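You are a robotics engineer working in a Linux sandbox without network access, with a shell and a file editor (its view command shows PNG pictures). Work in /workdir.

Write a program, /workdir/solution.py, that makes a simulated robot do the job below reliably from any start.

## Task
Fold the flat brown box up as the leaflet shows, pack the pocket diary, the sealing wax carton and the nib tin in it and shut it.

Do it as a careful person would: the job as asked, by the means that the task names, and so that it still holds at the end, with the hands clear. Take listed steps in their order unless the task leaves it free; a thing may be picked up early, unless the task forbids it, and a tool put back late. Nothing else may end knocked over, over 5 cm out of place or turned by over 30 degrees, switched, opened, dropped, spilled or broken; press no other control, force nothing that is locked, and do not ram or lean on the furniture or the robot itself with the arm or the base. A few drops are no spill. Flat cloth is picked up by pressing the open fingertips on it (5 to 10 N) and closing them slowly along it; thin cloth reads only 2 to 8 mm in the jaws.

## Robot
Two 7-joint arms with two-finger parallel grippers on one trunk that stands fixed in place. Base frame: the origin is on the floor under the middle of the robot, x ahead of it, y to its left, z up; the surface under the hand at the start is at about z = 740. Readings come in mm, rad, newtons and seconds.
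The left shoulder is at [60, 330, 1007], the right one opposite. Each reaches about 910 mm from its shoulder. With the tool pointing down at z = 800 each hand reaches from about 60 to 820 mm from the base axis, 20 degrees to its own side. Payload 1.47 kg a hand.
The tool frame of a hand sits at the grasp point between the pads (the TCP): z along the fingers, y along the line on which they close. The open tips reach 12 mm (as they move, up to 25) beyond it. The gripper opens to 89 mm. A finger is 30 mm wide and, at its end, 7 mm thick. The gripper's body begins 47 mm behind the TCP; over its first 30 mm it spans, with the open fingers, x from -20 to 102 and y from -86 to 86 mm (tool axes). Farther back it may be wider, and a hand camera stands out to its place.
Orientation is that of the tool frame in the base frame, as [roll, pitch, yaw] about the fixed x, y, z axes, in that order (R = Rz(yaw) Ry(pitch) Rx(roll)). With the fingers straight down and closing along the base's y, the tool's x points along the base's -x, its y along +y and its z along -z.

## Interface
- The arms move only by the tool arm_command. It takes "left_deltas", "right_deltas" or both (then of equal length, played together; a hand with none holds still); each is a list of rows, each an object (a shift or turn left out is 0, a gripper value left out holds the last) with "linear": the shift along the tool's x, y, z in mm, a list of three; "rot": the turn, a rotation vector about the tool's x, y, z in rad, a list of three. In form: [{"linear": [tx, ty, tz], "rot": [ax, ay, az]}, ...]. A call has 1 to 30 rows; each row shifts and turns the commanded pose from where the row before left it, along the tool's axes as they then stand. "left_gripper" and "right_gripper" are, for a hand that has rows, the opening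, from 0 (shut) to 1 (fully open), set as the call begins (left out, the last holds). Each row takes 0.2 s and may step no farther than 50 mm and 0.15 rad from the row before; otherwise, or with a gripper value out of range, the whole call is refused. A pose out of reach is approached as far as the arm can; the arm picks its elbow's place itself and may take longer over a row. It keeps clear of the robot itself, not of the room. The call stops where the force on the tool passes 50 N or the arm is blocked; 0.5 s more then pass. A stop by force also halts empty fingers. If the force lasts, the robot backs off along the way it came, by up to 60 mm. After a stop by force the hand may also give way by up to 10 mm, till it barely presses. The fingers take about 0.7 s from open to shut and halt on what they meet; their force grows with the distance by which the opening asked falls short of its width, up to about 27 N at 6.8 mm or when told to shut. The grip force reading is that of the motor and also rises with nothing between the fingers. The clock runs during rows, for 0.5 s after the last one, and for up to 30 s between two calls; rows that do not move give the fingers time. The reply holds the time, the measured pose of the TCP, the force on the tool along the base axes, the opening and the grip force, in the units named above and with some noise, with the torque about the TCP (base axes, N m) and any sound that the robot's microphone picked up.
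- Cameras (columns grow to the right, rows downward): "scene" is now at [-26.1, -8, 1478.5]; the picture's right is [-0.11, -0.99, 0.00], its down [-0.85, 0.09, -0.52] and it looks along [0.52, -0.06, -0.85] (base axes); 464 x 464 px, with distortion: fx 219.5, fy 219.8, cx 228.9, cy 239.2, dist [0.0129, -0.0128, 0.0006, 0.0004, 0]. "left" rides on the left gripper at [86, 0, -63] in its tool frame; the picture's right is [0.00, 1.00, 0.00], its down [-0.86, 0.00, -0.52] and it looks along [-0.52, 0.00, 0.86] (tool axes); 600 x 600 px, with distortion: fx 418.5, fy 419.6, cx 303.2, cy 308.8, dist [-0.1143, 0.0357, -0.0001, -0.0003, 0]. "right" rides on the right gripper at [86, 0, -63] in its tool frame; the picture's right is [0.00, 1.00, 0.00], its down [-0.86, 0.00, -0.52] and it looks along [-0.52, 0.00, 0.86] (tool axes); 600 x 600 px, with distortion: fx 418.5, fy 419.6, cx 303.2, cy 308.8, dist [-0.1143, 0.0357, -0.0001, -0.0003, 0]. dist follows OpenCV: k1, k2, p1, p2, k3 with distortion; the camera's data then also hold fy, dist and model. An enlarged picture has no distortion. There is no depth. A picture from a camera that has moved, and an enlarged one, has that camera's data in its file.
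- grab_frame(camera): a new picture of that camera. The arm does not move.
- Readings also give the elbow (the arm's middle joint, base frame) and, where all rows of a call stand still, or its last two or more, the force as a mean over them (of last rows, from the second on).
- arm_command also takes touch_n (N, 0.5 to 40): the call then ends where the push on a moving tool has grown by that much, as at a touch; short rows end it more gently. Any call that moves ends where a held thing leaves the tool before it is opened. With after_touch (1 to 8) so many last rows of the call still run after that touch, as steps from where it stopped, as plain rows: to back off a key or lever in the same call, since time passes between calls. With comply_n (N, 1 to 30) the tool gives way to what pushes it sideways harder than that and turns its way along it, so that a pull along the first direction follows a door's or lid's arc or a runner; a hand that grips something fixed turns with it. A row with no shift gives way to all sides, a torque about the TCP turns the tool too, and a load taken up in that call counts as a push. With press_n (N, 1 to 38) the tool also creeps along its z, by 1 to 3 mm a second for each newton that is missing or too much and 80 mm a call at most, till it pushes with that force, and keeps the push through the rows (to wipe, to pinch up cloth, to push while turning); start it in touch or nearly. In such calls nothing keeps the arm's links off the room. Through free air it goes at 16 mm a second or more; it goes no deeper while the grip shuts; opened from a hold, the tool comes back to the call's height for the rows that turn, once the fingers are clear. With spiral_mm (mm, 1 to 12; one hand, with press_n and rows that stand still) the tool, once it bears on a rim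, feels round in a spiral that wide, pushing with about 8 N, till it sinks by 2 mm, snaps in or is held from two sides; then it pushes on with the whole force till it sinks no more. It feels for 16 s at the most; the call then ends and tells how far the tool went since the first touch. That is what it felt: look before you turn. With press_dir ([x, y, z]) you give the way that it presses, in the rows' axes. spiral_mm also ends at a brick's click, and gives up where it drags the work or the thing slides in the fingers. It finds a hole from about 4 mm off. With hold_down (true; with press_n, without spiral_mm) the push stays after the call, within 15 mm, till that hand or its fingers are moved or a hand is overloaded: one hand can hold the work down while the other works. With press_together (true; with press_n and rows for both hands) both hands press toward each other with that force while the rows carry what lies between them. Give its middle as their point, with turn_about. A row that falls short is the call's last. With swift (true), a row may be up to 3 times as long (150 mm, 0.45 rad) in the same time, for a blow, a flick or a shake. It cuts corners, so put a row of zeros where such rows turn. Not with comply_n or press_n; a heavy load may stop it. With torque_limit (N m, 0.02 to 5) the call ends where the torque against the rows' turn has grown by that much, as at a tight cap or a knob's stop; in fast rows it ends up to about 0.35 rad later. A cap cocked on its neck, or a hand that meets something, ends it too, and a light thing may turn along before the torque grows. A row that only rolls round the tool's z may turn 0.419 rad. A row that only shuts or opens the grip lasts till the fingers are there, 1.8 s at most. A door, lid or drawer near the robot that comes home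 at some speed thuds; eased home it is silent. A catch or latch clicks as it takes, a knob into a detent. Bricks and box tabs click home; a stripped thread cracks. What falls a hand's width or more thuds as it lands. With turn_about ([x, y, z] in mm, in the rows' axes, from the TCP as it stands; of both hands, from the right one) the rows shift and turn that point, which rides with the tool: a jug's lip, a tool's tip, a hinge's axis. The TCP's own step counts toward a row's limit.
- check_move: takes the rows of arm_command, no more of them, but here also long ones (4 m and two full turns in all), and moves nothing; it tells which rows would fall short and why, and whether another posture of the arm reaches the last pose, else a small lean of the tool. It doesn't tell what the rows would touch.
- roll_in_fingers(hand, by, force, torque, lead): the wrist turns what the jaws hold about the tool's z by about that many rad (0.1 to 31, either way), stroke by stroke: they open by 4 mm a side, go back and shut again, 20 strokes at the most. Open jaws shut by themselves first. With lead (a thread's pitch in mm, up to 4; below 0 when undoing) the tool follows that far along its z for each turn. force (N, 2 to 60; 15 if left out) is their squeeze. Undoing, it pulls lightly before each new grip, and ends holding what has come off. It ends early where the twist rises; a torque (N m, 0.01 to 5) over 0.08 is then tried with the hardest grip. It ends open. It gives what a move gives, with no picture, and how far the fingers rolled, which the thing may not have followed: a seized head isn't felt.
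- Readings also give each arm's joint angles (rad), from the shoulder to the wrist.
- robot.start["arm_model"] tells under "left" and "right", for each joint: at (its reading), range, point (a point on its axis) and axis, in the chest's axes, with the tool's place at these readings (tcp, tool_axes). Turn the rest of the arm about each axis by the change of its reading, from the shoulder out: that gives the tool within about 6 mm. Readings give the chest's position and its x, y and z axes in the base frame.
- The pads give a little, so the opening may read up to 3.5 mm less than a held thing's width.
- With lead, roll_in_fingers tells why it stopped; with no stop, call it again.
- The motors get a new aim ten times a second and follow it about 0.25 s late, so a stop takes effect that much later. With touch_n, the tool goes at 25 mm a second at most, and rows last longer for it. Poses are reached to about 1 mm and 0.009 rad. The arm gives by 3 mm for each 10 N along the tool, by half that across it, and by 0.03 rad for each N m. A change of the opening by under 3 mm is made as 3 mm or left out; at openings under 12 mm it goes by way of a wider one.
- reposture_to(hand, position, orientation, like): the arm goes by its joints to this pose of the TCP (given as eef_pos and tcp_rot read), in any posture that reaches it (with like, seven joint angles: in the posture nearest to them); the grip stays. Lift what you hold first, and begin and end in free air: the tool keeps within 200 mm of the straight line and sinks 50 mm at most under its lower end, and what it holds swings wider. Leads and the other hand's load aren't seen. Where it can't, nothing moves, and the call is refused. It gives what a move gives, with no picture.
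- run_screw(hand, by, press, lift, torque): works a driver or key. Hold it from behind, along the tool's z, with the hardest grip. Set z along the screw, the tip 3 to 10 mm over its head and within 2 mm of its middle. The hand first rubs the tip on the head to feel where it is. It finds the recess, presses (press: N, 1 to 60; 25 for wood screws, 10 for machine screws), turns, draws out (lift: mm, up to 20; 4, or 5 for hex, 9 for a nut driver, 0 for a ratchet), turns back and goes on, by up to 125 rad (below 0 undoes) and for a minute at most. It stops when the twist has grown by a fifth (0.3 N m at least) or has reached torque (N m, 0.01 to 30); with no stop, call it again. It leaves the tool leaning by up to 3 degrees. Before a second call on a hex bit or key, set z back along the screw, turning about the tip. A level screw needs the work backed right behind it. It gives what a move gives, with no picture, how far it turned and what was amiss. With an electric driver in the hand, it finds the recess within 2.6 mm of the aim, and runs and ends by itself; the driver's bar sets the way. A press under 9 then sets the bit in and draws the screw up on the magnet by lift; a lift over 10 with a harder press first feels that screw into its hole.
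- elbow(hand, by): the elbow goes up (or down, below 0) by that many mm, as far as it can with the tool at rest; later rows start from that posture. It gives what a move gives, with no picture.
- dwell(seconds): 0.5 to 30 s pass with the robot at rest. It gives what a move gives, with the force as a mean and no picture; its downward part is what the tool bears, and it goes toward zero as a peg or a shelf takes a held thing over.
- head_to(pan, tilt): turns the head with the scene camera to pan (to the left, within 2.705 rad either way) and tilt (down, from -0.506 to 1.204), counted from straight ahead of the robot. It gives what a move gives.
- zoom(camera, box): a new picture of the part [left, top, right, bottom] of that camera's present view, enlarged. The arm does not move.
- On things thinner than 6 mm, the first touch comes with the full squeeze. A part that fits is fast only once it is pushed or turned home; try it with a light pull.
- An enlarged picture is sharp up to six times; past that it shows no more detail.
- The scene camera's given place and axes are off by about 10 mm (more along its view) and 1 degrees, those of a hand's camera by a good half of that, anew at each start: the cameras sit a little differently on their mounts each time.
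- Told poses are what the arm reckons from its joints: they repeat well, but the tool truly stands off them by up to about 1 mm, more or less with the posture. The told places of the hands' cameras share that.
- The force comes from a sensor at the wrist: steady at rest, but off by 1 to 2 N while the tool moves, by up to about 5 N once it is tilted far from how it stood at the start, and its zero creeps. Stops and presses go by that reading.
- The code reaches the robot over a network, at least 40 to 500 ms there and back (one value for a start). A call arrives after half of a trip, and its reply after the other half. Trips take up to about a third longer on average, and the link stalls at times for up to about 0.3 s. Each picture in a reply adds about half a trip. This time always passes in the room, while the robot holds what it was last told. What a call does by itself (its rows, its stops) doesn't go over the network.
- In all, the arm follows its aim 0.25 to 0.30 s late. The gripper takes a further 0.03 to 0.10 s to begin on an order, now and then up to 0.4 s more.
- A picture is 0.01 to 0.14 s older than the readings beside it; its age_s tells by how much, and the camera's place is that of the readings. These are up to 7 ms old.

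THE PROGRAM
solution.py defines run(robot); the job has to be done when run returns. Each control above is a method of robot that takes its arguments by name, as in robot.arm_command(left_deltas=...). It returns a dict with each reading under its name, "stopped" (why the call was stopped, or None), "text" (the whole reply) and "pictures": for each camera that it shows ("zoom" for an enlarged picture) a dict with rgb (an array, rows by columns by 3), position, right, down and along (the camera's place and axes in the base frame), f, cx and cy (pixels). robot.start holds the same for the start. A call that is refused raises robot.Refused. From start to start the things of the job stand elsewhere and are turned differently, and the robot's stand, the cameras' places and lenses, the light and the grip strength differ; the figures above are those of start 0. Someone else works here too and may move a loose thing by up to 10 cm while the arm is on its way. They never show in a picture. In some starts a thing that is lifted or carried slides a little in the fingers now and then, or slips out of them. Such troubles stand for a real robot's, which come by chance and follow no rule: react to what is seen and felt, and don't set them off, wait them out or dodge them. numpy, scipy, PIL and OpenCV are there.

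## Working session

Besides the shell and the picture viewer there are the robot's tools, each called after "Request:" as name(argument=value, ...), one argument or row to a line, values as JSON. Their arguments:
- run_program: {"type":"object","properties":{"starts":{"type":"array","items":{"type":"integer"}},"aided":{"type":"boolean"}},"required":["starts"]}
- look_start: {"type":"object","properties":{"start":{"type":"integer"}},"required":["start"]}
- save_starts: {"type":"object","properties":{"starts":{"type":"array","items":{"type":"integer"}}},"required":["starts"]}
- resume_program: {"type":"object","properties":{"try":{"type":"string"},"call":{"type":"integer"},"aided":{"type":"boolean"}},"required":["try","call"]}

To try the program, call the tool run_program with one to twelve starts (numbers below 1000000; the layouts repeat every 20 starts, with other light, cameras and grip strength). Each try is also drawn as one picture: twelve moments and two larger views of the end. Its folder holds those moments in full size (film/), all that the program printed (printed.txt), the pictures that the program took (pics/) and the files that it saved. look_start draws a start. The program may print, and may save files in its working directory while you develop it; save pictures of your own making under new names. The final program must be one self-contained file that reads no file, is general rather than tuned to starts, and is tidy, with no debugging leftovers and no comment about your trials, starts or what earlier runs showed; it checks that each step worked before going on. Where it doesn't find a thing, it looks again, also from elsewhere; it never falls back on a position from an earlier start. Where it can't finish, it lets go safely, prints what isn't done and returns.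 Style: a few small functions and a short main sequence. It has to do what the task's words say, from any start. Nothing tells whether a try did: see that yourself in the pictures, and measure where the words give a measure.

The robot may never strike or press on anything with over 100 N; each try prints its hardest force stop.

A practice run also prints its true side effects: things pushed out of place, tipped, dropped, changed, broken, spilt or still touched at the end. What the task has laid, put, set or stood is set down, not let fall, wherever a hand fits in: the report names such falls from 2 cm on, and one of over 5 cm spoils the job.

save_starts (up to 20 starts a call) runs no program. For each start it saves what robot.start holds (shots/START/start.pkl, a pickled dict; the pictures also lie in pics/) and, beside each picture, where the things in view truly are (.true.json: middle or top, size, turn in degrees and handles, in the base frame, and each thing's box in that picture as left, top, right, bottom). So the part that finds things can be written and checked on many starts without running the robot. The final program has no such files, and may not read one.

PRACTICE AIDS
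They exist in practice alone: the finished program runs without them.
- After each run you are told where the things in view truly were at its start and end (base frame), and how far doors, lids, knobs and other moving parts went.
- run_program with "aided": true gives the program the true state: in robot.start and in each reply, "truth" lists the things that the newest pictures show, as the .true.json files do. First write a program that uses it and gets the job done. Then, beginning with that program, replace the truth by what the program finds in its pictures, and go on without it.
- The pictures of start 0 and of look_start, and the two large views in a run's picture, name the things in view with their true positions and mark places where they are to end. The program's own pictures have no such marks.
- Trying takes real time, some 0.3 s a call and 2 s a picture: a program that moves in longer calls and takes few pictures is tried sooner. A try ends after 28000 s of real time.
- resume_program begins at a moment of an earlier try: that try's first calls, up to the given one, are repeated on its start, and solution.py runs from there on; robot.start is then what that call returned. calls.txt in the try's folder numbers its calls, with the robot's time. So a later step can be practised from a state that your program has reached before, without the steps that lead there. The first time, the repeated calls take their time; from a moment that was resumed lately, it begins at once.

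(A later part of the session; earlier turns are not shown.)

```bash
cd /workdir && cat dev.py && ./mk && tail -3 solution.py
```

```text
# ================= development harness =================
import json, sys, time
def log(*a):
    with open('log.txt','a') as f: print(*a,file=f)
np.set_printoptions(precision=1,suppress=True,linewidth=200)
SH={'left side':'far side','right side':'near side','front wall':'front wall','wall top':'wall top','inner wall':'inner wall','back wall':'back wall','lid':'lid','lid flap':'flap','left lid wing':'far wing','right lid wing':'near wing','left front ear':'far front ear','right front ear':'near front ear','left back ear':'far back ear','right back ear':'near back ear'}
AB={'far side':'Sf','near side':'Sn','front wall':'F','wall top':'T','inner wall':'I','back wall':'B','lid':'L','flap':'Fl','far wing':'Wf','near wing':'Wn','far front ear':'Eff','near front ear':'Efn','far back ear':'Ebf','near back ear':'Ebn'}
G={'n':0,'T':{},'t':0,'box':None}
class Proxy:
    def __init__(s,r): s.r=r; s.start=r.start; s.Refused=r.Refused
    def __getattr__(s,k):
        def call(**a):
            q=getattr(s.r,k)(**a); G['n']+=1; G['t']=q.get('t',G['t'])
            if k in('zoom','grab_frame'): G['T'].update({t['name']:t for t in q.get('truth',[])})
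            return q
        return call
def truth():
    T=G['T']
    if 'flat brown box' not in T: return None,{}
    b=T['flat brown box']; yaw=b['yaw']%360-180
    return np.array([*b['centre'][:2],yaw]),{SH[n[15:]]:t['now'] for n,t in T.items() if 'now' in t}
def report(tag,box,folds=()):
    p,f=truth(); st=box.state
    log(tag,f"c{G['n']} t{G['t']:.0f}",st[:3],'' if p is None else f'err{st[:3]-p}',*[f"{AB[k]}={box.fold(k):.0f}"+(f"/{f[k]:.0f}" if k in f else '') for k in PANELS if k in folds],*(['|']+[f"{AB[k]}:{f[k]:.0f}" for k in PANELS if k in f and k not in folds and abs(f[k])>3] if tag=='LOOK' else []))
def peek(arms,box,tag,keys='F T I Eff Efn Sf Sn'):
    G['T']={}; box.views(); p,f=truth(); log('  peek',tag,f'err{box.state[:3]-p}' if p is not None else '',*[f"{AB[k]}:{f[k]:.0f}" for k in PANELS if k in f and AB[k] in keys.split()])
def wrap(name):
    old=getattr(Box,name)
    def new(box,*a):
        G['T']={}; G['box']=box
        try: return old(box,*a)
        finally: report(name.upper() if name!='check_unmoved' else '  check',box,a[0] if a and name=='look' else ())
    setattr(Box,name,new)
for n in('look','locate','calibrate','check_unmoved'): wrap(n)
_spot=View.spot
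def spot(v,name):
    p=_spot(v,name); t=G['T'].get(name); e=''
    if t and p is not None: d=p-[*t['centre'][:2],t['yaw']]; d[2]=(d[2]+90)%180-90; e=f"err{d} z{t['centre'][2]:.0f}"
    log(f"  spot c{G['n']}",name,v.position,p,e); return p
View.spot=spot
_off=View.off_centre
def off(v,name,pose,grip):
    o=_off(v,name,pose,grip); t=G['T'].get(name)
    log(f"  off c{G['n']}",name,o,'true',None if not t else round((np.array(t['centre'][:2])-pose[:2])@spin(pose[3])[:2,0],1),grip[1:]); return o
View.off_centre=off
_play=Arms.play
def play(self,paths,widths,step=40,**o):
    f=sys._getframe(1)
    while f.f_code.co_name in('move','grip','grasp','play','touch','pin','lift','hover'): f=f.f_back
    try: return _play(self,paths,widths,step,**o)
    finally:
        b=G['box']; st=b.state if b else np.zeros(3); R=spin(st[2]); s=''
        for h in paths:
            p=self.pose(h,self.aim[h][3]); e=p-self.aim[h]
            s+=f" {h[0].upper()}{R.T@(p[:3]-[*st[:2],TABLE])}F{R.T@self.force(h)}w{self.width(h)}"+(f' ERR{e}' if np.abs(e).max()>3 else '')
        snd=[l for l in self.last['text'].split('\n') if l.strip() and not l.startswith(('left','right','chest','head','t:')) and 'of its own' not in l and 'stopped: no' not in l and 'joints allow' not in l and 'changed by as much' not in l]
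        log(f"  {f.f_code.co_name}:{f.f_lineno}{s}",*snd)
Arms.play=play
_repose=Arms.repose
def repose(self,h):
    q=self.last[h+'_joint angles']; _repose(self,h); log('  repose',h,q,'->',self.last[h+'_joint angles'],self.last['stopped'])
Arms.repose=repose
_print=print
def print(*a,**k):
    _print(*a,**k)
    if not k: log('PRINT',*a)
_carry=carry_out
def carry_out(arms,box,step,arguments,folds):
    i=[p[1:3] for p in ALL].index((step,arguments))
    log(f"STEP {i} {step.__name__}{arguments} c{G['n']}")
    with open('states.txt','a') as f: _print(json.dumps(dict(step=i,call=G['n'],state=box.state.round(2).tolist(),home=box.home.tolist(),cams={k:[c.mount.round(3).tolist(),c.table.round(4).tolist()] for k,c in box.cameras.items()})),file=f)
    _carry(arms,box,step,arguments,folds)
_prepare=prepare
def prepare(arms,box):
    if not RESUME: _prepare(arms,box); log('HOME',box.home); return
    G['box']=box; G['n']=RESUME['call']; box.state=np.array(RESUME['state']); box.home=np.array(RESUME['home'])
    for k,(m,t) in RESUME['cams'].items(): box.cameras[k].mount=np.array(m); box.cameras[k].table=np.float32(t)
    box.wide=box.grab('scene')
    if 'before' in globals(): before(arms,box)
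_run=run
ALL=list(PLAN)
def run(robot):
    PLAN[:]=ALL[RESUME['step'] if RESUME else 0:LAST+1]
    if RESUME and 't' in robot.start and 'left_eef_pos' in robot.start: _run(Proxy(robot))
    else:
        p=Proxy(robot)
        if RESUME: p.start=robot.dwell(seconds=0.5)
        _run(p)
        _run(p)
LAST=99
RESUME=None
```

Request:
run_program(
  starts=[57,62,73,76,77,78,79,82,86,88,93,94],
  aided=true,
)

```text
start 57: the program ran to its end; ended at 828 s after 523 calls; force stops 0; side effects: none; picture: runs/053_start57/film.png
truly, at the start (base frame, mm): flat brown box middle [551.0, -149.0, 741.0], turned 164.0 degrees; pocket diary middle [405.0, 226.0, 752.0], turned 72.0 degrees; flat brown box inside top [550.0, -151.0, 743.0], turned 164.0 degrees; sealing wax carton middle [476.0, 203.0, 752.0], turned 72.0 degrees; nib tin middle [542.0, 181.0, 752.0], turned 72.0 degrees; flat brown box right side middle [442.0, -117.0, 741.0], turned to 0.0 degrees (shut 90.0, open 0.0); flat brown box right front ear middle [476.0, -2.0, 741.0], turned to -0.0 degrees (shut 90.0, open 0.0); flat brown box right back ear middle [409.0, -230.0, 741.0], turned to 0.0 degrees (shut 90.0, open 0.0); flat brown box front wall middle [583.0, -35.0, 741.0], turned to -0.0 degrees (shut 90.0, open 0.0); flat brown box back wall middle [518.0, -263.0, 741.0], turned to -0.0 degrees (shut 90.0, open 0.0); flat brown box wall top middle [590.0, -11.0, 741.0], turned to 0.0 degrees (shut 90.0, open 0.0); flat brown box inner wall middle [597.0, 12.0, 741.0], turned to 0.0 degrees (shut 90.0, open 0.0); order tray middle [473.0, 204.0, 745.0], turned 72.0 degrees; flat brown box left side middle [659.0, -180.0, 741.0], turned to 0.0 degrees (shut 90.0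, open 0.0); flat brown box right lid wing middle [386.0, -345.0, 741.0], turned to 0.0 degrees (shut 90.0, open 0.0); flat brown box left front ear middle [693.0, -65.0, 741.0], turned to -0.0 degrees (shut 90.0, open 0.0)
truly, at the end (base frame, mm): flat brown box middle [462.0, -150.0, 741.0], turned 178.0 degrees; flat brown box inside top [462.0, -152.0, 743.0], turned 178.0 degrees; flat brown box left back ear middle [527.0, -245.0, 763.0], turned to 89.3 degrees (shut 90.0, open 0.0); flat brown box wall top middle [465.0, -56.0, 785.0], turned to 89.4 degrees (shut 90.0, open 0.0); flat brown box lid middle [462.0, -157.0, 783.0], turned to 93.6 degrees (shut 90.0, open 0.0); flat brown box left lid wing middle [548.0, -157.0, 767.0], turned to 92.1 degrees (shut 90.0, open 0.0); flat brown box back wall middle [459.0, -247.0, 763.0], turned to 87.1 degrees (shut 90.0, open 0.0); flat brown box left side middle [554.0, -152.0, 763.0], turned to 89.7 degrees (shut 90.0, open 0.0); flat brown box front wall middle [465.0, -53.0, 763.0], turned to 89.3 degrees (shut 90.0, open 0.0); flat brown box inner wall middle [465.0, -60.0, 763.0], turned to 89.7 degrees (shut 90.0, open 0.0); flat brown box lid flap middle [464.0, -65.0, 765.0], turned to 85.9 degrees (shut 90.0, open 0.0); order tray middle [473.0, 204.0, 745.0], turned 72.0 degrees; leaflet middle [818.0, -166.0, 873.0], turned -91.0 degrees; flat brown box right lid wing middle [376.0, -152.0, 767.0], turned to 91.9 degrees (shut 90.0, open 0.0); flat brown box right side middle [371.0, -147.0, 763.0], turned to 89.8 degrees (shut 90.0, open 0.0); green cloth middle [773.0, 300.0, 761.0], its own corners [[808.0, 216.0, 763.0], [681.0, 256.0, 743.0], [741.0, 276.0, 783.0], [866.0, 287.0, 741.0]],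 30% lying open
truly, parts that move: flat brown box right side turns from 90 (shut) to 0 (open) degrees: 0 at the start, 0 to 139.4 on the way, 89.8 at the end; flat brown box right front ear turns from 90 (shut) to 0 (open) degrees: -0 at the start, -10.7 to 159.3 on the way, 89.5 at the end; flat brown box right back ear turns from 90 (shut) to 0 (open) degrees: 0 at the start, -10.6 to 155.8 on the way, 89.3 at the end; flat brown box front wall turns from 90 (shut) to 0 (open) degrees: -0 at the start, -0 to 91.4 on the way, 89.3 at the end; flat brown box back wall turns from 90 (shut) to 0 (open) degrees: -0 at the start, -0 to 90.6 on the way, 87.1 at the end; flat brown box wall top turns from 90 (shut) to 0 (open) degrees: 0 at the start, 0 to 97.7 on the way, 89.4 at the end; flat brown box inner wall turns from 90 (shut) to 0 (open) degrees: 0 at the start, 0 to 107.5 on the way, 89.7 at the end; flat brown box left side turns from 90 (shut) to 0 (open) degrees: 0 at the start, 0 to 141.2 on the way, 89.7 at the end
The box is folded, packed and shut.

start 62: the program ran to its end; ended at 805 s after 537 calls; force stops 0; side effects: none; picture: runs/053_start62/film.png
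truly, at the start (base frame, mm): flat brown box middle [596.0, -212.0, 741.0], turned 148.0 degrees; pocket diary middle [644.0, 119.0, 752.0], turned -116.0 degrees; flat brown box inside top [595.0, -213.0, 743.0], turned 148.0 degrees; sealing wax carton middle [576.0, 152.0, 752.0], turned -116.0 degrees; nib tin middle [514.0, 182.0, 752.0], turned -116.0 degrees; flat brown box back wall middle [534.0, -313.0, 741.0], turned to -0.0 degrees (shut 90.0, open 0.0); flat brown box right back ear middle [438.0, -253.0, 741.0], turned to 0.0 degrees (shut 90.0, open 0.0); flat brown box right side middle [500.0, -153.0, 741.0], turned to 0.0 degrees (shut 90.0, open 0.0); flat brown box left back ear middle [631.0, -371.0, 741.0], turned to 0.0 degrees (shut 90.0, open 0.0); flat brown box left side middle [693.0, -271.0, 741.0], turned to 0.0 degrees (shut 90.0, open 0.0); flat brown box lid middle [475.0, -409.0, 741.0], turned to 0.0 degrees (shut 90.0, open 0.0); flat brown box right lid wing middle [385.0, -357.0, 741.0], turned to 0.0 degrees (shut 90.0, open 0.0); flat brown box front wall middle [658.0, -111.0, 741.0], turned to -0.0 degrees (shut 90.0, open 0.0); flat brown box left lid wing middle [562.0, -466.0, 741.0], turned to 0.0 degrees (shut 90.0, open 0.0); flat brown box right front ear middle [563.0, -50.0, 741.0], turned to -0.0 degrees (shut 90.0, open 0.0); flat brown box wall top middle [671.0, -90.0, 741.0], turned to 0.0 degrees (shut 90.0, open 0.0)
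truly, at the end (base frame, mm): flat brown box middle [517.0, -155.0, 741.0], turned 180.0 degrees; flat brown box inside top [517.0, -157.0, 743.0], turned 180.0 degrees; flat brown box wall top middle [518.0, -61.0, 785.0], turned to 88.2 degrees (shut 90.0, open 0.0); flat brown box lid middle [517.0, -162.0, 783.0], turned to 93.5 degrees (shut 90.0, open 0.0); flat brown box left back ear middle [584.0, -249.0, 763.0], turned to 89.3 degrees (shut 90.0, open 0.0); flat brown box back wall middle [517.0, -253.0, 763.0], turned to 87.1 degrees (shut 90.0, open 0.0); flat brown box front wall middle [518.0, -58.0, 763.0], turned to 89.3 degrees (shut 90.0, open 0.0); flat brown box left lid wing middle [604.0, -160.0, 767.0], turned to 90.7 degrees (shut 90.0, open 0.0); flat brown box inner wall middle [518.0, -65.0, 764.0], turned to 90.8 degrees (shut 90.0, open 0.0); flat brown box lid flap middle [518.0, -70.0, 765.0], turned to 86.0 degrees (shut 90.0, open 0.0); flat brown box left front ear middle [582.0, -62.0, 763.0], turned to 89.5 degrees (shut 90.0, open 0.0); flat brown box left side middle [609.0, -155.0, 763.0], turned to 89.7 degrees (shut 90.0, open 0.0); order tray middle [579.0, 151.0, 745.0], turned -116.0 degrees; flat brown box right front ear middle [453.0, -61.0, 763.0], turned to 89.5 degrees (shut 90.0, open 0.0); flat brown box right lid wing middle [431.0, -159.0, 767.0], turned to 92.1 degrees (shut 90.0, open 0.0); flat brown box right side middle [426.0, -155.0, 763.0], turned to 89.6 degrees (shut 90.0, open 0.0)
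truly, parts that move: flat brown box back wall turns from 90 (shut) to 0 (open) degrees: -0 at the start, -0 to 90.6 on the way, 87.1 at the end; flat brown box right back ear turns from 90 (shut) to 0 (open) degrees: 0 at the start, -4.6 to 161 on the way, 89.3 at the end; flat brown box right side turns from 90 (shut) to 0 (open) degrees: 0 at the start, 0 to 136.6 on the way, 89.6 at the end; flat brown box left back ear turns from 90 (shut) to 0 (open) degrees: 0 at the start, -11.5 to 156.8 on the way, 89.3 at the end; flat brown box left side turns from 90 (shut) to 0 (open) degrees: 0 at the start, 0 to 139.8 on the way, 89.7 at the end; flat brown box lid turns from 90 (shut) to 0 (open) degrees: 0 at the start, -1.4 to 93.5 on the way, 93.5 at the end; flat brown box right lid wing turns from 90 (shut) to 0 (open) degrees: 0 at the start, -0.1 to 164.4 on the way, 92.1 at the end; flat brown box front wall turns from 90 (shut) to 0 (open) degrees: -0 at the start, -0 to 91.5 on the way, 89.3 at the end
The box is folded, packed and shut.

start 73: the program ran to its end; ended at 1022 s after 541 calls; force stops 0; side effects: none; picture: runs/053_start73/film.png
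truly, at the start (base frame, mm): flat brown box middle [429.0, -217.0, 741.0], turned 166.0 degrees; pocket diary middle [480.0, 200.0, 752.0], turned -41.0 degrees; flat brown box inside top [429.0, -219.0, 743.0], turned 166.0 degrees; sealing wax carton middle [430.0, 144.0, 752.0], turned -41.0 degrees; nib tin middle [385.0, 91.0, 752.0], turned -41.0 degrees; flat brown box front wall middle [458.0, -103.0, 741.0], turned to -0.0 degrees (shut 90.0, open 0.0); order tray middle [432.0, 146.0, 745.0], turned -41.0 degrees; flat brown box right side middle [319.0, -190.0, 741.0], turned to 0.0 degrees (shut 90.0, open 0.0); flat brown box wall top middle [464.0, -79.0, 741.0], turned to 0.0 degrees (shut 90.0, open 0.0); flat brown box left side middle [539.0, -245.0, 741.0], turned to 0.0 degrees (shut 90.0, open 0.0); flat brown box right front ear middle [349.0, -73.0, 741.0], turned to -0.0 degrees (shut 90.0, open 0.0); flat brown box inner wall middle [470.0, -55.0, 741.0], turned to 0.0 degrees (shut 90.0, open 0.0); flat brown box left front ear middle [568.0, -128.0, 741.0], turned to -0.0 degrees (shut 90.0, open 0.0); flat brown box back wall middle [400.0, -332.0, 741.0], turned to -0.0 degrees (shut 90.0, open 0.0); flat brown box right back ear middle [291.0, -304.0, 741.0], turned to 0.0 degrees (shut 90.0, open 0.0); flat brown box left back ear middle [510.0, -359.0, 741.0], turned to 0.0 degrees (shut 90.0, open 0.0)
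truly, at the end (base frame, mm): flat brown box middle [424.0, -212.0, 741.0], turned -179.0 degrees; flat brown box inside top [424.0, -214.0, 743.0], turned -179.0 degrees; leaflet middle [744.0, -234.0, 873.0], turned -99.0 degrees; flat brown box left lid wing middle [510.0, -216.0, 767.0], turned to 93.2 degrees (shut 90.0, open 0.0); flat brown box left side middle [515.0, -211.0, 763.0], turned to 89.8 degrees (shut 90.0, open 0.0); flat brown box lid middle [424.0, -219.0, 784.0], turned to 93.4 degrees (shut 90.0, open 0.0); flat brown box back wall middle [425.0, -310.0, 763.0], turned to 87.1 degrees (shut 90.0, open 0.0); order tray middle [432.0, 142.0, 745.0], turned -41.0 degrees; flat brown box wall top middle [423.0, -119.0, 785.0], turned to 90.3 degrees (shut 90.0, open 0.0); green cloth middle [673.0, 200.0, 761.0], its own corners [[708.0, 116.0, 763.0], [581.0, 156.0, 743.0], [641.0, 176.0, 783.0], [766.0, 187.0, 741.0]], 30% lying open; flat brown box lid flap middle [423.0, -127.0, 766.0], turned to 86.1 degrees (shut 90.0, open 0.0); flat brown box inner wall middle [423.0, -123.0, 763.0], turned to 88.8 degrees (shut 90.0, open 0.0); flat brown box front wall middle [423.0, -115.0, 763.0], turned to 89.3 degrees (shut 90.0, open 0.0); flat brown box right lid wing middle [339.0, -218.0, 767.0], turned to 97.4 degrees (shut 90.0, open 0.0); flat brown box right side middle [332.0, -213.0, 763.0], turned to 89.9 degrees (shut 90.0, open 0.0)
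truly, parts that move: flat brown box front wall turns from 90 (shut) to 0 (open) degrees: -0 at the start, -0 to 91.4 on the way, 89.3 at the end; flat brown box right side turns from 90 (shut) to 0 (open) degrees: 0 at the start, 0 to 139.8 on the way, 89.9 at the end; flat brown box wall top turns from 90 (shut) to 0 (open) degrees: 0 at the start, 0 to 97.8 on the way, 90.3 at the end; flat brown box left side turns from 90 (shut) to 0 (open) degrees: 0 at the start, 0 to 140 on the way, 89.8 at the end; flat brown box right front ear turns from 90 (shut) to 0 (open) degrees: -0 at the start, -11.5 to 159 on the way, 89.5 at the end; flat brown box inner wall turns from 90 (shut) to 0 (open) degrees: 0 at the start, 0 to 108.2 on the way, 88.8 at the end; flat brown box left front ear turns from 90 (shut) to 0 (open) degrees: -0 at the start, -11.9 to 159.5 on the way, 89.5 at the end; flat brown box back wall turns from 90 (shut) to 0 (open) degrees: -0 at the start, -2.3 to 90.6 on the way, 87.1 at the end
Letting go and looking again: what was held has slipped out of the fingers
The box is folded, packed and shut.

start 76: the program ran to its end; ended at 825 s after 539 calls; force stops 0; side effects: none; picture: runs/053_start76/film.png
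truly, at the start (base frame, mm): flat brown box middle [413.0, -134.0, 741.0], turned 156.0 degrees; pocket diary middle [371.0, 321.0, 752.0], turned 39.0 degrees; flat brown box inside top [413.0, -135.0, 743.0], turned 156.0 degrees; sealing wax carton middle [418.0, 263.0, 752.0], turned 39.0 degrees; nib tin middle [461.0, 209.0, 752.0], turned 39.0 degrees; flat brown box left side middle [517.0, -180.0, 741.0], turned to 0.0 degrees (shut 90.0, open 0.0); flat brown box left front ear middle [565.0, -69.0, 741.0], turned to -0.0 degrees (shut 90.0, open 0.0); flat brown box front wall middle [461.0, -26.0, 741.0], turned to -0.0 degrees (shut 90.0, open 0.0); flat brown box wall top middle [471.0, -3.0, 741.0], turned to 0.0 degrees (shut 90.0, open 0.0); flat brown box inner wall middle [481.0, 20.0, 741.0], turned to 0.0 degrees (shut 90.0, open 0.0); leaflet middle [727.0, -107.0, 873.0], turned -80.0 degrees; flat brown box left back ear middle [469.0, -287.0, 741.0], turned to 0.0 degrees (shut 90.0, open 0.0); flat brown box back wall middle [365.0, -242.0, 741.0], turned to -0.0 degrees (shut 90.0, open 0.0); flat brown box right side middle [310.0, -88.0, 741.0], turned to 0.0 degrees (shut 90.0, open 0.0); flat brown box right front ear middle [359.0, 22.0, 741.0], turned to -0.0 degrees (shut 90.0, open 0.0); order tray middle [416.0, 265.0, 745.0], turned 39.0 degrees
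truly, at the end (base frame, mm): flat brown box middle [429.0, -155.0, 741.0], turned -178.0 degrees; flat brown box inside top [429.0, -157.0, 743.0], turned -178.0 degrees; flat brown box left back ear middle [500.0, -246.0, 763.0], turned to 89.3 degrees (shut 90.0, open 0.0); flat brown box left lid wing middle [515.0, -156.0, 768.0], turned to 92.2 degrees (shut 90.0, open 0.0); flat brown box wall top middle [425.0, -62.0, 785.0], turned to 89.4 degrees (shut 90.0, open 0.0); flat brown box left side middle [520.0, -151.0, 763.0], turned to 89.9 degrees (shut 90.0, open 0.0); flat brown box lid middle [429.0, -162.0, 784.0], turned to 93.0 degrees (shut 90.0, open 0.0); flat brown box back wall middle [433.0, -253.0, 763.0], turned to 87.1 degrees (shut 90.0, open 0.0); leaflet middle [727.0, -107.0, 873.0], turned -80.0 degrees; flat brown box front wall middle [425.0, -58.0, 763.0], turned to 89.3 degrees (shut 90.0, open 0.0); flat brown box lid flap middle [425.0, -70.0, 767.0], turned to 86.5 degrees (shut 90.0, open 0.0); flat brown box inner wall middle [425.0, -65.0, 763.0], turned to 89.7 degrees (shut 90.0, open 0.0); flat brown box right lid wing middle [343.0, -163.0, 768.0], turned to 94.5 degrees (shut 90.0, open 0.0); flat brown box right side middle [337.0, -159.0, 763.0], turned to 89.9 degrees (shut 90.0, open 0.0); order tray middle [416.0, 265.0, 745.0], turned 39.0 degrees; green cloth middle [673.0, 300.0, 761.0], its own corners [[708.0, 216.0, 763.0], [581.0, 256.0, 743.0], [641.0, 276.0, 783.0], [766.0, 287.0, 741.0]], 30% lying open
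truly, parts that move: flat brown box left side turns from 90 (shut) to 0 (open) degrees: 0 at the start, 0 to 140.9 on the way, 89.9 at the end; flat brown box left front ear turns from 90 (shut) to 0 (open) degrees: -0 at the start, -13.7 to 159.4 on the way, 89.5 at the end; flat brown box front wall turns from 90 (shut) to 0 (open) degrees: -0 at the start, -0 to 91.4 on the way, 89.3 at the end; flat brown box wall top turns from 90 (shut) to 0 (open) degrees: 0 at the start, -0.1 to 98 on the way, 89.4 at the end; flat brown box inner wall turns from 90 (shut) to 0 (open) degrees: 0 at the start, 0 to 109.1 on the way, 89.7 at the end; flat brown box left back ear turns from 90 (shut) to 0 (open) degrees: 0 at the start, -13.7 to 160.6 on the way, 89.3 at the end; flat brown box back wall turns from 90 (shut) to 0 (open) degrees: -0 at the start, -2.4 to 90.6 on the way, 87.1 at the end; flat brown box right side turns from 90 (shut) to 0 (open) degrees: 0 at the start, 0 to 141 on the way, 89.9 at the end
The box is folded, packed and shut.

start 77: the program ran to its end; ended at 932 s after 536 calls; force stops 0; side effects: none; picture: runs/053_start77/film.png
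truly, at the start (base frame, mm): flat brown box middle [551.0, -149.0, 741.0], turned 164.0 degrees; pocket diary middle [405.0, 226.0, 752.0], turned 72.0 degrees; flat brown box inside top [550.0, -151.0, 743.0], turned 164.0 degrees; sealing wax carton middle [476.0, 203.0, 752.0], turned 72.0 degrees; nib tin middle [542.0, 181.0, 752.0], turned 72.0 degrees; flat brown box right side middle [442.0, -117.0, 741.0], turned to 0.0 degrees (shut 90.0, open 0.0); flat brown box right front ear middle [476.0, -2.0, 741.0], turned to -0.0 degrees (shut 90.0, open 0.0); flat brown box right back ear middle [409.0, -230.0, 741.0], turned to 0.0 degrees (shut 90.0, open 0.0); flat brown box front wall middle [583.0, -35.0, 741.0], turned to -0.0 degrees (shut 90.0, open 0.0); flat brown box back wall middle [518.0, -263.0, 741.0], turned to -0.0 degrees (shut 90.0, open 0.0); flat brown box wall top middle [590.0, -11.0, 741.0], turned to 0.0 degrees (shut 90.0, open 0.0); flat brown box inner wall middle [597.0, 12.0, 741.0], turned to 0.0 degrees (shut 90.0, open 0.0); order tray middle [473.0, 204.0, 745.0], turned 72.0 degrees; flat brown box left side middle [659.0, -180.0, 741.0], turned to 0.0 degrees (shut 90.0, open 0.0); flat brown box right lid wing middle [386.0, -345.0, 741.0], turned to 0.0 degrees (shut 90.0, open 0.0); flat brown box left front ear middle [693.0, -65.0, 741.0], turned to -0.0 degrees (shut 90.0, open 0.0)
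truly, at the end (base frame, mm): flat brown box middle [454.0, -148.0, 741.0], turned -179.0 degrees; flat brown box inside top [454.0, -150.0, 743.0], turned -179.0 degrees; flat brown box left back ear middle [523.0, -241.0, 763.0], turned to 89.3 degrees (shut 90.0, open 0.0); flat brown box wall top middle [452.0, -55.0, 784.0], turned to 91.7 degrees (shut 90.0, open 0.0); flat brown box left lid wing middle [540.0, -151.0, 767.0], turned to 92.9 degrees (shut 90.0, open 0.0); flat brown box lid middle [454.0, -155.0, 784.0], turned to 93.1 degrees (shut 90.0, open 0.0); flat brown box back wall middle [455.0, -246.0, 763.0], turned to 87.1 degrees (shut 90.0, open 0.0); flat brown box left side middle [545.0, -147.0, 763.0], turned to 89.5 degrees (shut 90.0, open 0.0); flat brown box front wall middle [452.0, -51.0, 763.0], turned to 89.3 degrees (shut 90.0, open 0.0); flat brown box lid flap middle [452.0, -63.0, 767.0], turned to 86.3 degrees (shut 90.0, open 0.0); flat brown box inner wall middle [452.0, -59.0, 763.0], turned to 87.3 degrees (shut 90.0, open 0.0); order tray middle [473.0, 204.0, 745.0], turned 72.0 degrees; leaflet middle [818.0, -166.0, 873.0], turned -91.0 degrees; flat brown box right lid wing middle [368.0, -154.0, 767.0], turned to 93.1 degrees (shut 90.0, open 0.0); flat brown box right side middle [362.0, -150.0, 763.0], turned to 90.0 degrees (shut 90.0, open 0.0); green cloth middle [773.0, 300.0, 761.0], its own corners [[808.0, 216.0, 763.0], [681.0, 256.0, 743.0], [741.0, 276.0, 783.0], [866.0, 287.0, 741.0]], 30% lying open
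truly, parts that move: flat brown box right side turns from 90 (shut) to 0 (open) degrees: 0 at the start, 0 to 138.1 on the way, 90 at the end; flat brown box right front ear turns from 90 (shut) to 0 (open) degrees: -0 at the start, -7.7 to 159.3 on the way, 89.5 at the end; flat brown box right back ear turns from 90 (shut) to 0 (open) degrees: 0 at the start, -7.7 to 157.2 on the way, 89.3 at the end; flat brown box front wall turns from 90 (shut) to 0 (open) degrees: -0 at the start, -0 to 91.5 on the way, 89.3 at the end; flat brown box back wall turns from 90 (shut) to 0 (open) degrees: -0 at the start, -2.4 to 90.6 on the way, 87.1 at the end; flat brown box wall top turns from 90 (shut) to 0 (open) degrees: 0 at the start, 0 to 97.4 on the way, 91.7 at the end; flat brown box inner wall turns from 90 (shut) to 0 (open) degrees: 0 at the start, 0 to 108.7 on the way, 87.3 at the end; flat brown box left side turns from 90 (shut) to 0 (open) degrees: 0 at the start, 0 to 142.1 on the way, 89.5 at the end
The box is folded, packed and shut.

start 78: the program ran to its end; ended at 807 s after 428 calls; force stops 0; side effects: none; picture: runs/053_start78/film.png
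truly, at the start (base frame, mm): flat brown box middle [585.0, -264.0, 741.0], turned -167.0 degrees; pocket diary middle [515.0, 133.0, 752.0], turned 140.0 degrees; flat brown box inside top [585.0, -266.0, 743.0], turned -167.0 degrees; sealing wax carton middle [563.0, 190.0, 752.0], turned 140.0 degrees; nib tin middle [608.0, 243.0, 752.0], turned 140.0 degrees; flat brown box right side middle [474.0, -289.0, 741.0], turned to 0.0 degrees (shut 90.0, open 0.0); flat brown box right back ear middle [501.0, -404.0, 741.0], turned to 0.0 degrees (shut 90.0, open 0.0); flat brown box right front ear middle [448.0, -172.0, 741.0], turned to -0.0 degrees (shut 90.0, open 0.0); flat brown box back wall middle [611.0, -380.0, 741.0], turned to -0.0 degrees (shut 90.0, open 0.0); order tray middle [561.0, 188.0, 745.0], turned 140.0 degrees; flat brown box front wall middle [558.0, -149.0, 741.0], turned to -0.0 degrees (shut 90.0, open 0.0); flat brown box wall top middle [553.0, -125.0, 741.0], turned to 0.0 degrees (shut 90.0, open 0.0); flat brown box inner wall middle [548.0, -101.0, 741.0], turned to 0.0 degrees (shut 90.0, open 0.0); flat brown box right lid wing middle [535.0, -516.0, 741.0], turned to 0.0 degrees (shut 90.0, open 0.0); flat brown box left side middle [695.0, -239.0, 741.0], turned to 0.0 degrees (shut 90.0, open 0.0); flat brown box lid middle [636.0, -490.0, 741.0], turned to 0.0 degrees (shut 90.0, open 0.0)
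truly, at the end (base frame, mm): flat brown box middle [531.0, -177.0, 741.0], turned -174.0 degrees; pocket diary middle [515.0, 133.0, 752.0], turned 140.0 degrees; flat brown box inside top [531.0, -179.0, 743.0], turned -174.0 degrees; sealing wax carton middle [563.0, 190.0, 752.0], turned 140.0 degrees; nib tin middle [608.0, 243.0, 752.0], turned 140.0 degrees; flat brown box lid flap middle [562.0, -460.0, 883.0], turned to 60.2 degrees (shut 90.0, open 0.0); flat brown box lid middle [554.0, -385.0, 816.0], turned to -1.1 degrees (shut 90.0, open 0.0); flat brown box left lid wing middle [657.0, -376.0, 818.0], turned to 1.3 degrees (shut 90.0, open 0.0); flat brown box right lid wing middle [454.0, -392.0, 827.0], turned to 41.8 degrees (shut 90.0, open 0.0); flat brown box left back ear middle [608.0, -263.0, 763.0], turned to 90.0 degrees (shut 90.0, open 0.0); flat brown box wall top middle [521.0, -84.0, 785.0], turned to 89.4 degrees (shut 90.0, open 0.0); flat brown box back wall middle [543.0, -291.0, 754.0], turned to 34.2 degrees (shut 90.0, open 0.0); flat brown box right back ear middle [475.0, -279.0, 763.0], turned to 85.3 degrees (shut 90.0, open 0.0); flat brown box left side middle [622.0, -167.0, 763.0], turned to 89.8 degrees (shut 90.0, open 0.0); flat brown box front wall middle [521.0, -81.0, 763.0], turned to 89.3 degrees (shut 90.0, open 0.0); flat brown box left front ear middle [585.0, -78.0, 763.0], turned to 89.5 degrees (shut 90.0, open 0.0)
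truly, parts that move: flat brown box right side turns from 90 (shut) to 0 (open) degrees: 0 at the start, 0 to 139.4 on the way, 89.9 at the end; flat brown box right back ear turns from 90 (shut) to 0 (open) degrees: 0 at the start, -10.6 to 152.2 on the way, 85.3 at the end; flat brown box right front ear turns from 90 (shut) to 0 (open) degrees: -0 at the start, -10.6 to 152.8 on the way, 89.5 at the end; flat brown box back wall turns from 90 (shut) to 0 (open) degrees: -0 at the start, -2.4 to 83.7 on the way, 34.2 at the end; flat brown box front wall turns from 90 (shut) to 0 (open) degrees: -0 at the start, -0 to 91.5 on the way, 89.3 at the end; flat brown box wall top turns from 90 (shut) to 0 (open) degrees: 0 at the start, -0.1 to 97.9 on the way, 89.4 at the end; flat brown box inner wall turns from 90 (shut) to 0 (open) degrees: 0 at the start, 0 to 109 on the way, 89.7 at the end; flat brown box right lid wing turns from 90 (shut) to 0 (open) degrees: 0 at the start, 0 to 77.3 on the way, 41.8 at the end
Letting go and looking again: an arm does not get where it should
Letting go and looking again: an arm does not get where it should
Letting go and looking again: an arm does not get where it should
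Stopped: 4 attempts failed. Not done: crease the lid's wings and flap; fold the lid's wings in; pack the pocket diary; pack the sealing wax carton; pack the nib tin; shut the lid.

start 79: the program ran to its end; ended at 780 s after 520 calls; force stops 0; side effects: none; picture: runs/053_start79/film.png
truly, at the start (base frame, mm): flat brown box middle [420.0, -126.0, 741.0], turned 177.0 degrees; pocket diary middle [342.0, 218.0, 752.0], turned 92.0 degrees; flat brown box inside top [420.0, -128.0, 743.0], turned 177.0 degrees; sealing wax carton middle [417.0, 220.0, 752.0], turned 92.0 degrees; nib tin middle [486.0, 222.0, 752.0], turned 92.0 degrees; flat brown box left side middle [533.0, -132.0, 741.0], turned to 0.0 degrees (shut 90.0, open 0.0); flat brown box back wall middle [414.0, -244.0, 741.0], turned to -0.0 degrees (shut 90.0, open 0.0); order tray middle [414.0, 220.0, 745.0], turned 92.0 degrees; flat brown box front wall middle [426.0, -8.0, 741.0], turned to -0.0 degrees (shut 90.0, open 0.0); flat brown box right side middle [307.0, -121.0, 741.0], turned to 0.0 degrees (shut 90.0, open 0.0); flat brown box left back ear middle [527.0, -249.0, 741.0], turned to 0.0 degrees (shut 90.0, open 0.0); flat brown box wall top middle [428.0, 17.0, 741.0], turned to 0.0 degrees (shut 90.0, open 0.0); flat brown box left front ear middle [539.0, -12.0, 741.0], turned to -0.0 degrees (shut 90.0, open 0.0); green cloth middle [673.0, 350.0, 761.0], its own corners [[708.0, 266.0, 763.0], [582.0, 306.0, 743.0], [641.0, 326.0, 783.0], [766.0, 337.0, 741.0]], 30% lying open; flat brown box right back ear middle [302.0, -238.0, 741.0], turned to 0.0 degrees (shut 90.0, open 0.0); flat brown box inner wall middle [429.0, 41.0, 741.0], turned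 to 0.0 degrees (shut 90.0, open 0.0)
truly, at the end (base frame, mm): flat brown box middle [423.0, -145.0, 741.0], turned -179.0 degrees; flat brown box inside top [423.0, -147.0, 743.0], turned -179.0 degrees; leaflet middle [713.0, -32.0, 873.0], turned -91.0 degrees; flat brown box left back ear middle [493.0, -237.0, 763.0], turned to 89.3 degrees (shut 90.0, open 0.0); flat brown box wall top middle [421.0, -52.0, 785.0], turned to 90.2 degrees (shut 90.0, open 0.0); flat brown box left lid wing middle [510.0, -148.0, 767.0], turned to 90.8 degrees (shut 90.0, open 0.0); flat brown box left side middle [515.0, -143.0, 763.0], turned to 89.8 degrees (shut 90.0, open 0.0); flat brown box lid middle [424.0, -153.0, 784.0], turned to 93.2 degrees (shut 90.0, open 0.0); flat brown box back wall middle [426.0, -243.0, 763.0], turned to 87.1 degrees (shut 90.0, open 0.0); flat brown box front wall middle [421.0, -49.0, 763.0], turned to 89.3 degrees (shut 90.0, open 0.0); flat brown box lid flap middle [421.0, -60.0, 766.0], turned to 86.2 degrees (shut 90.0, open 0.0); flat brown box inner wall middle [421.0, -56.0, 763.0], turned to 88.8 degrees (shut 90.0, open 0.0); order tray middle [414.0, 220.0, 745.0], turned 92.0 degrees; flat brown box right lid wing middle [337.0, -152.0, 767.0], turned to 90.5 degrees (shut 90.0, open 0.0); flat brown box right side middle [332.0, -148.0, 763.0], turned to 89.9 degrees (shut 90.0, open 0.0); green cloth middle [673.0, 350.0, 761.0], its own corners [[708.0, 266.0, 763.0], [582.0, 306.0, 743.0], [641.0, 326.0, 783.0], [766.0, 337.0, 741.0]], 30% lying open
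truly, parts that move: flat brown box left side turns from 90 (shut) to 0 (open) degrees: 0 at the start, 0 to 142.5 on the way, 89.8 at the end; flat brown box back wall turns from 90 (shut) to 0 (open) degrees: -0 at the start, -2.2 to 90.6 on the way, 87.1 at the end; flat brown box front wall turns from 90 (shut) to 0 (open) degrees: -0 at the start, -0.1 to 91.5 on the way, 89.3 at the end; flat brown box right side turns from 90 (shut) to 0 (open) degrees: 0 at the start, 0 to 137.2 on the way, 89.9 at the end; flat brown box left back ear turns from 90 (shut) to 0 (open) degrees: 0 at the start, -18.5 to 157 on the way, 89.3 at the end; flat brown box wall top turns from 90 (shut) to 0 (open) degrees: 0 at the start, 0 to 96.6 on the way, 90.2 at the end; flat brown box left front ear turns from 90 (shut) to 0 (open) degrees: -0 at the start, -18.5 to 157.6 on the way, 89.5 at the end; flat brown box right back ear turns from 90 (shut) to 0 (open) degrees: 0 at the start, -6 to 155 on the way, 89.3 at the end
The box is folded, packed and shut.

start 82: the program ran to its end; ended at 849 s after 538 calls; force stops 0; side effects: none; picture: runs/053_start82/film.png
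truly, at the start (base frame, mm): flat brown box middle [596.0, -212.0, 741.0], turned 148.0 degrees; pocket diary middle [644.0, 119.0, 752.0], turned -116.0 degrees; flat brown box inside top [595.0, -213.0, 743.0], turned 148.0 degrees; sealing wax carton middle [576.0, 152.0, 752.0], turned -116.0 degrees; nib tin middle [514.0, 182.0, 752.0], turned -116.0 degrees; flat brown box right back ear middle [438.0, -253.0, 741.0], turned to 0.0 degrees (shut 90.0, open 0.0); flat brown box right side middle [500.0, -153.0, 741.0], turned to 0.0 degrees (shut 90.0, open 0.0); flat brown box right lid wing middle [385.0, -357.0, 741.0], turned to 0.0 degrees (shut 90.0, open 0.0); flat brown box back wall middle [534.0, -313.0, 741.0], turned to -0.0 degrees (shut 90.0, open 0.0); order tray middle [579.0, 151.0, 745.0], turned -116.0 degrees; flat brown box lid middle [475.0, -409.0, 741.0], turned to 0.0 degrees (shut 90.0, open 0.0); flat brown box right front ear middle [563.0, -50.0, 741.0], turned to -0.0 degrees (shut 90.0, open 0.0); flat brown box left back ear middle [631.0, -371.0, 741.0], turned to 0.0 degrees (shut 90.0, open 0.0); flat brown box front wall middle [658.0, -111.0, 741.0], turned to -0.0 degrees (shut 90.0, open 0.0); flat brown box lid flap middle [418.0, -501.0, 741.0], turned to 0.0 degrees (shut 90.0, open 0.0); flat brown box left side middle [693.0, -271.0, 741.0], turned to 0.0 degrees (shut 90.0, open 0.0)
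truly, at the end (base frame, mm): flat brown box middle [509.0, -148.0, 741.0], turned -179.0 degrees; flat brown box inside top [509.0, -150.0, 743.0], turned -179.0 degrees; flat brown box wall top middle [508.0, -54.0, 784.0], turned to 91.7 degrees (shut 90.0, open 0.0); flat brown box left back ear middle [578.0, -240.0, 763.0], turned to 89.3 degrees (shut 90.0, open 0.0); flat brown box lid middle [509.0, -155.0, 783.0], turned to 93.5 degrees (shut 90.0, open 0.0); flat brown box back wall middle [511.0, -246.0, 763.0], turned to 87.1 degrees (shut 90.0, open 0.0); flat brown box front wall middle [508.0, -51.0, 763.0], turned to 89.3 degrees (shut 90.0, open 0.0); flat brown box left front ear middle [572.0, -53.0, 763.0], turned to 89.5 degrees (shut 90.0, open 0.0); flat brown box lid flap middle [508.0, -63.0, 765.0], turned to 86.0 degrees (shut 90.0, open 0.0); flat brown box inner wall middle [508.0, -58.0, 763.0], turned to 87.3 degrees (shut 90.0, open 0.0); flat brown box left lid wing middle [596.0, -151.0, 767.0], turned to 92.6 degrees (shut 90.0, open 0.0); flat brown box left side middle [601.0, -146.0, 763.0], turned to 89.8 degrees (shut 90.0, open 0.0); order tray middle [579.0, 151.0, 745.0], turned -116.0 degrees; flat brown box right lid wing middle [423.0, -154.0, 767.0], turned to 92.5 degrees (shut 90.0, open 0.0); flat brown box right side middle [418.0, -149.0, 763.0], turned to 89.7 degrees (shut 90.0, open 0.0); leaflet middle [885.0, -155.0, 873.0], turned -88.0 degrees
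truly, parts that move: flat brown box right back ear turns from 90 (shut) to 0 (open) degrees: 0 at the start, -8.7 to 156.1 on the way, 89.3 at the end; flat brown box right side turns from 90 (shut) to 0 (open) degrees: 0 at the start, 0 to 138.6 on the way, 89.7 at the end; flat brown box right lid wing turns from 90 (shut) to 0 (open) degrees: 0 at the start, -0.1 to 164.6 on the way, 92.5 at the end; flat brown box back wall turns from 90 (shut) to 0 (open) degrees: -0 at the start, -2.3 to 90.6 on the way, 87.1 at the end; flat brown box lid turns from 90 (shut) to 0 (open) degrees: 0 at the start, -1.5 to 93.5 on the way, 93.5 at the end; flat brown box right front ear turns from 90 (shut) to 0 (open) degrees: -0 at the start, -8.8 to 161.4 on the way, 89.5 at the end; flat brown box left back ear turns from 90 (shut) to 0 (open) degrees: 0 at the start, -14.2 to 159 on the way, 89.3 at the end; flat brown box front wall turns from 90 (shut) to 0 (open) degrees: -0 at the start, -0 to 91.5 on the way, 89.3 at the end
The box is folded, packed and shut.

start 86: the program ran to its end; ended at 818 s after 522 calls; force stops 0; side effects: none; picture: runs/053_start86/film.png
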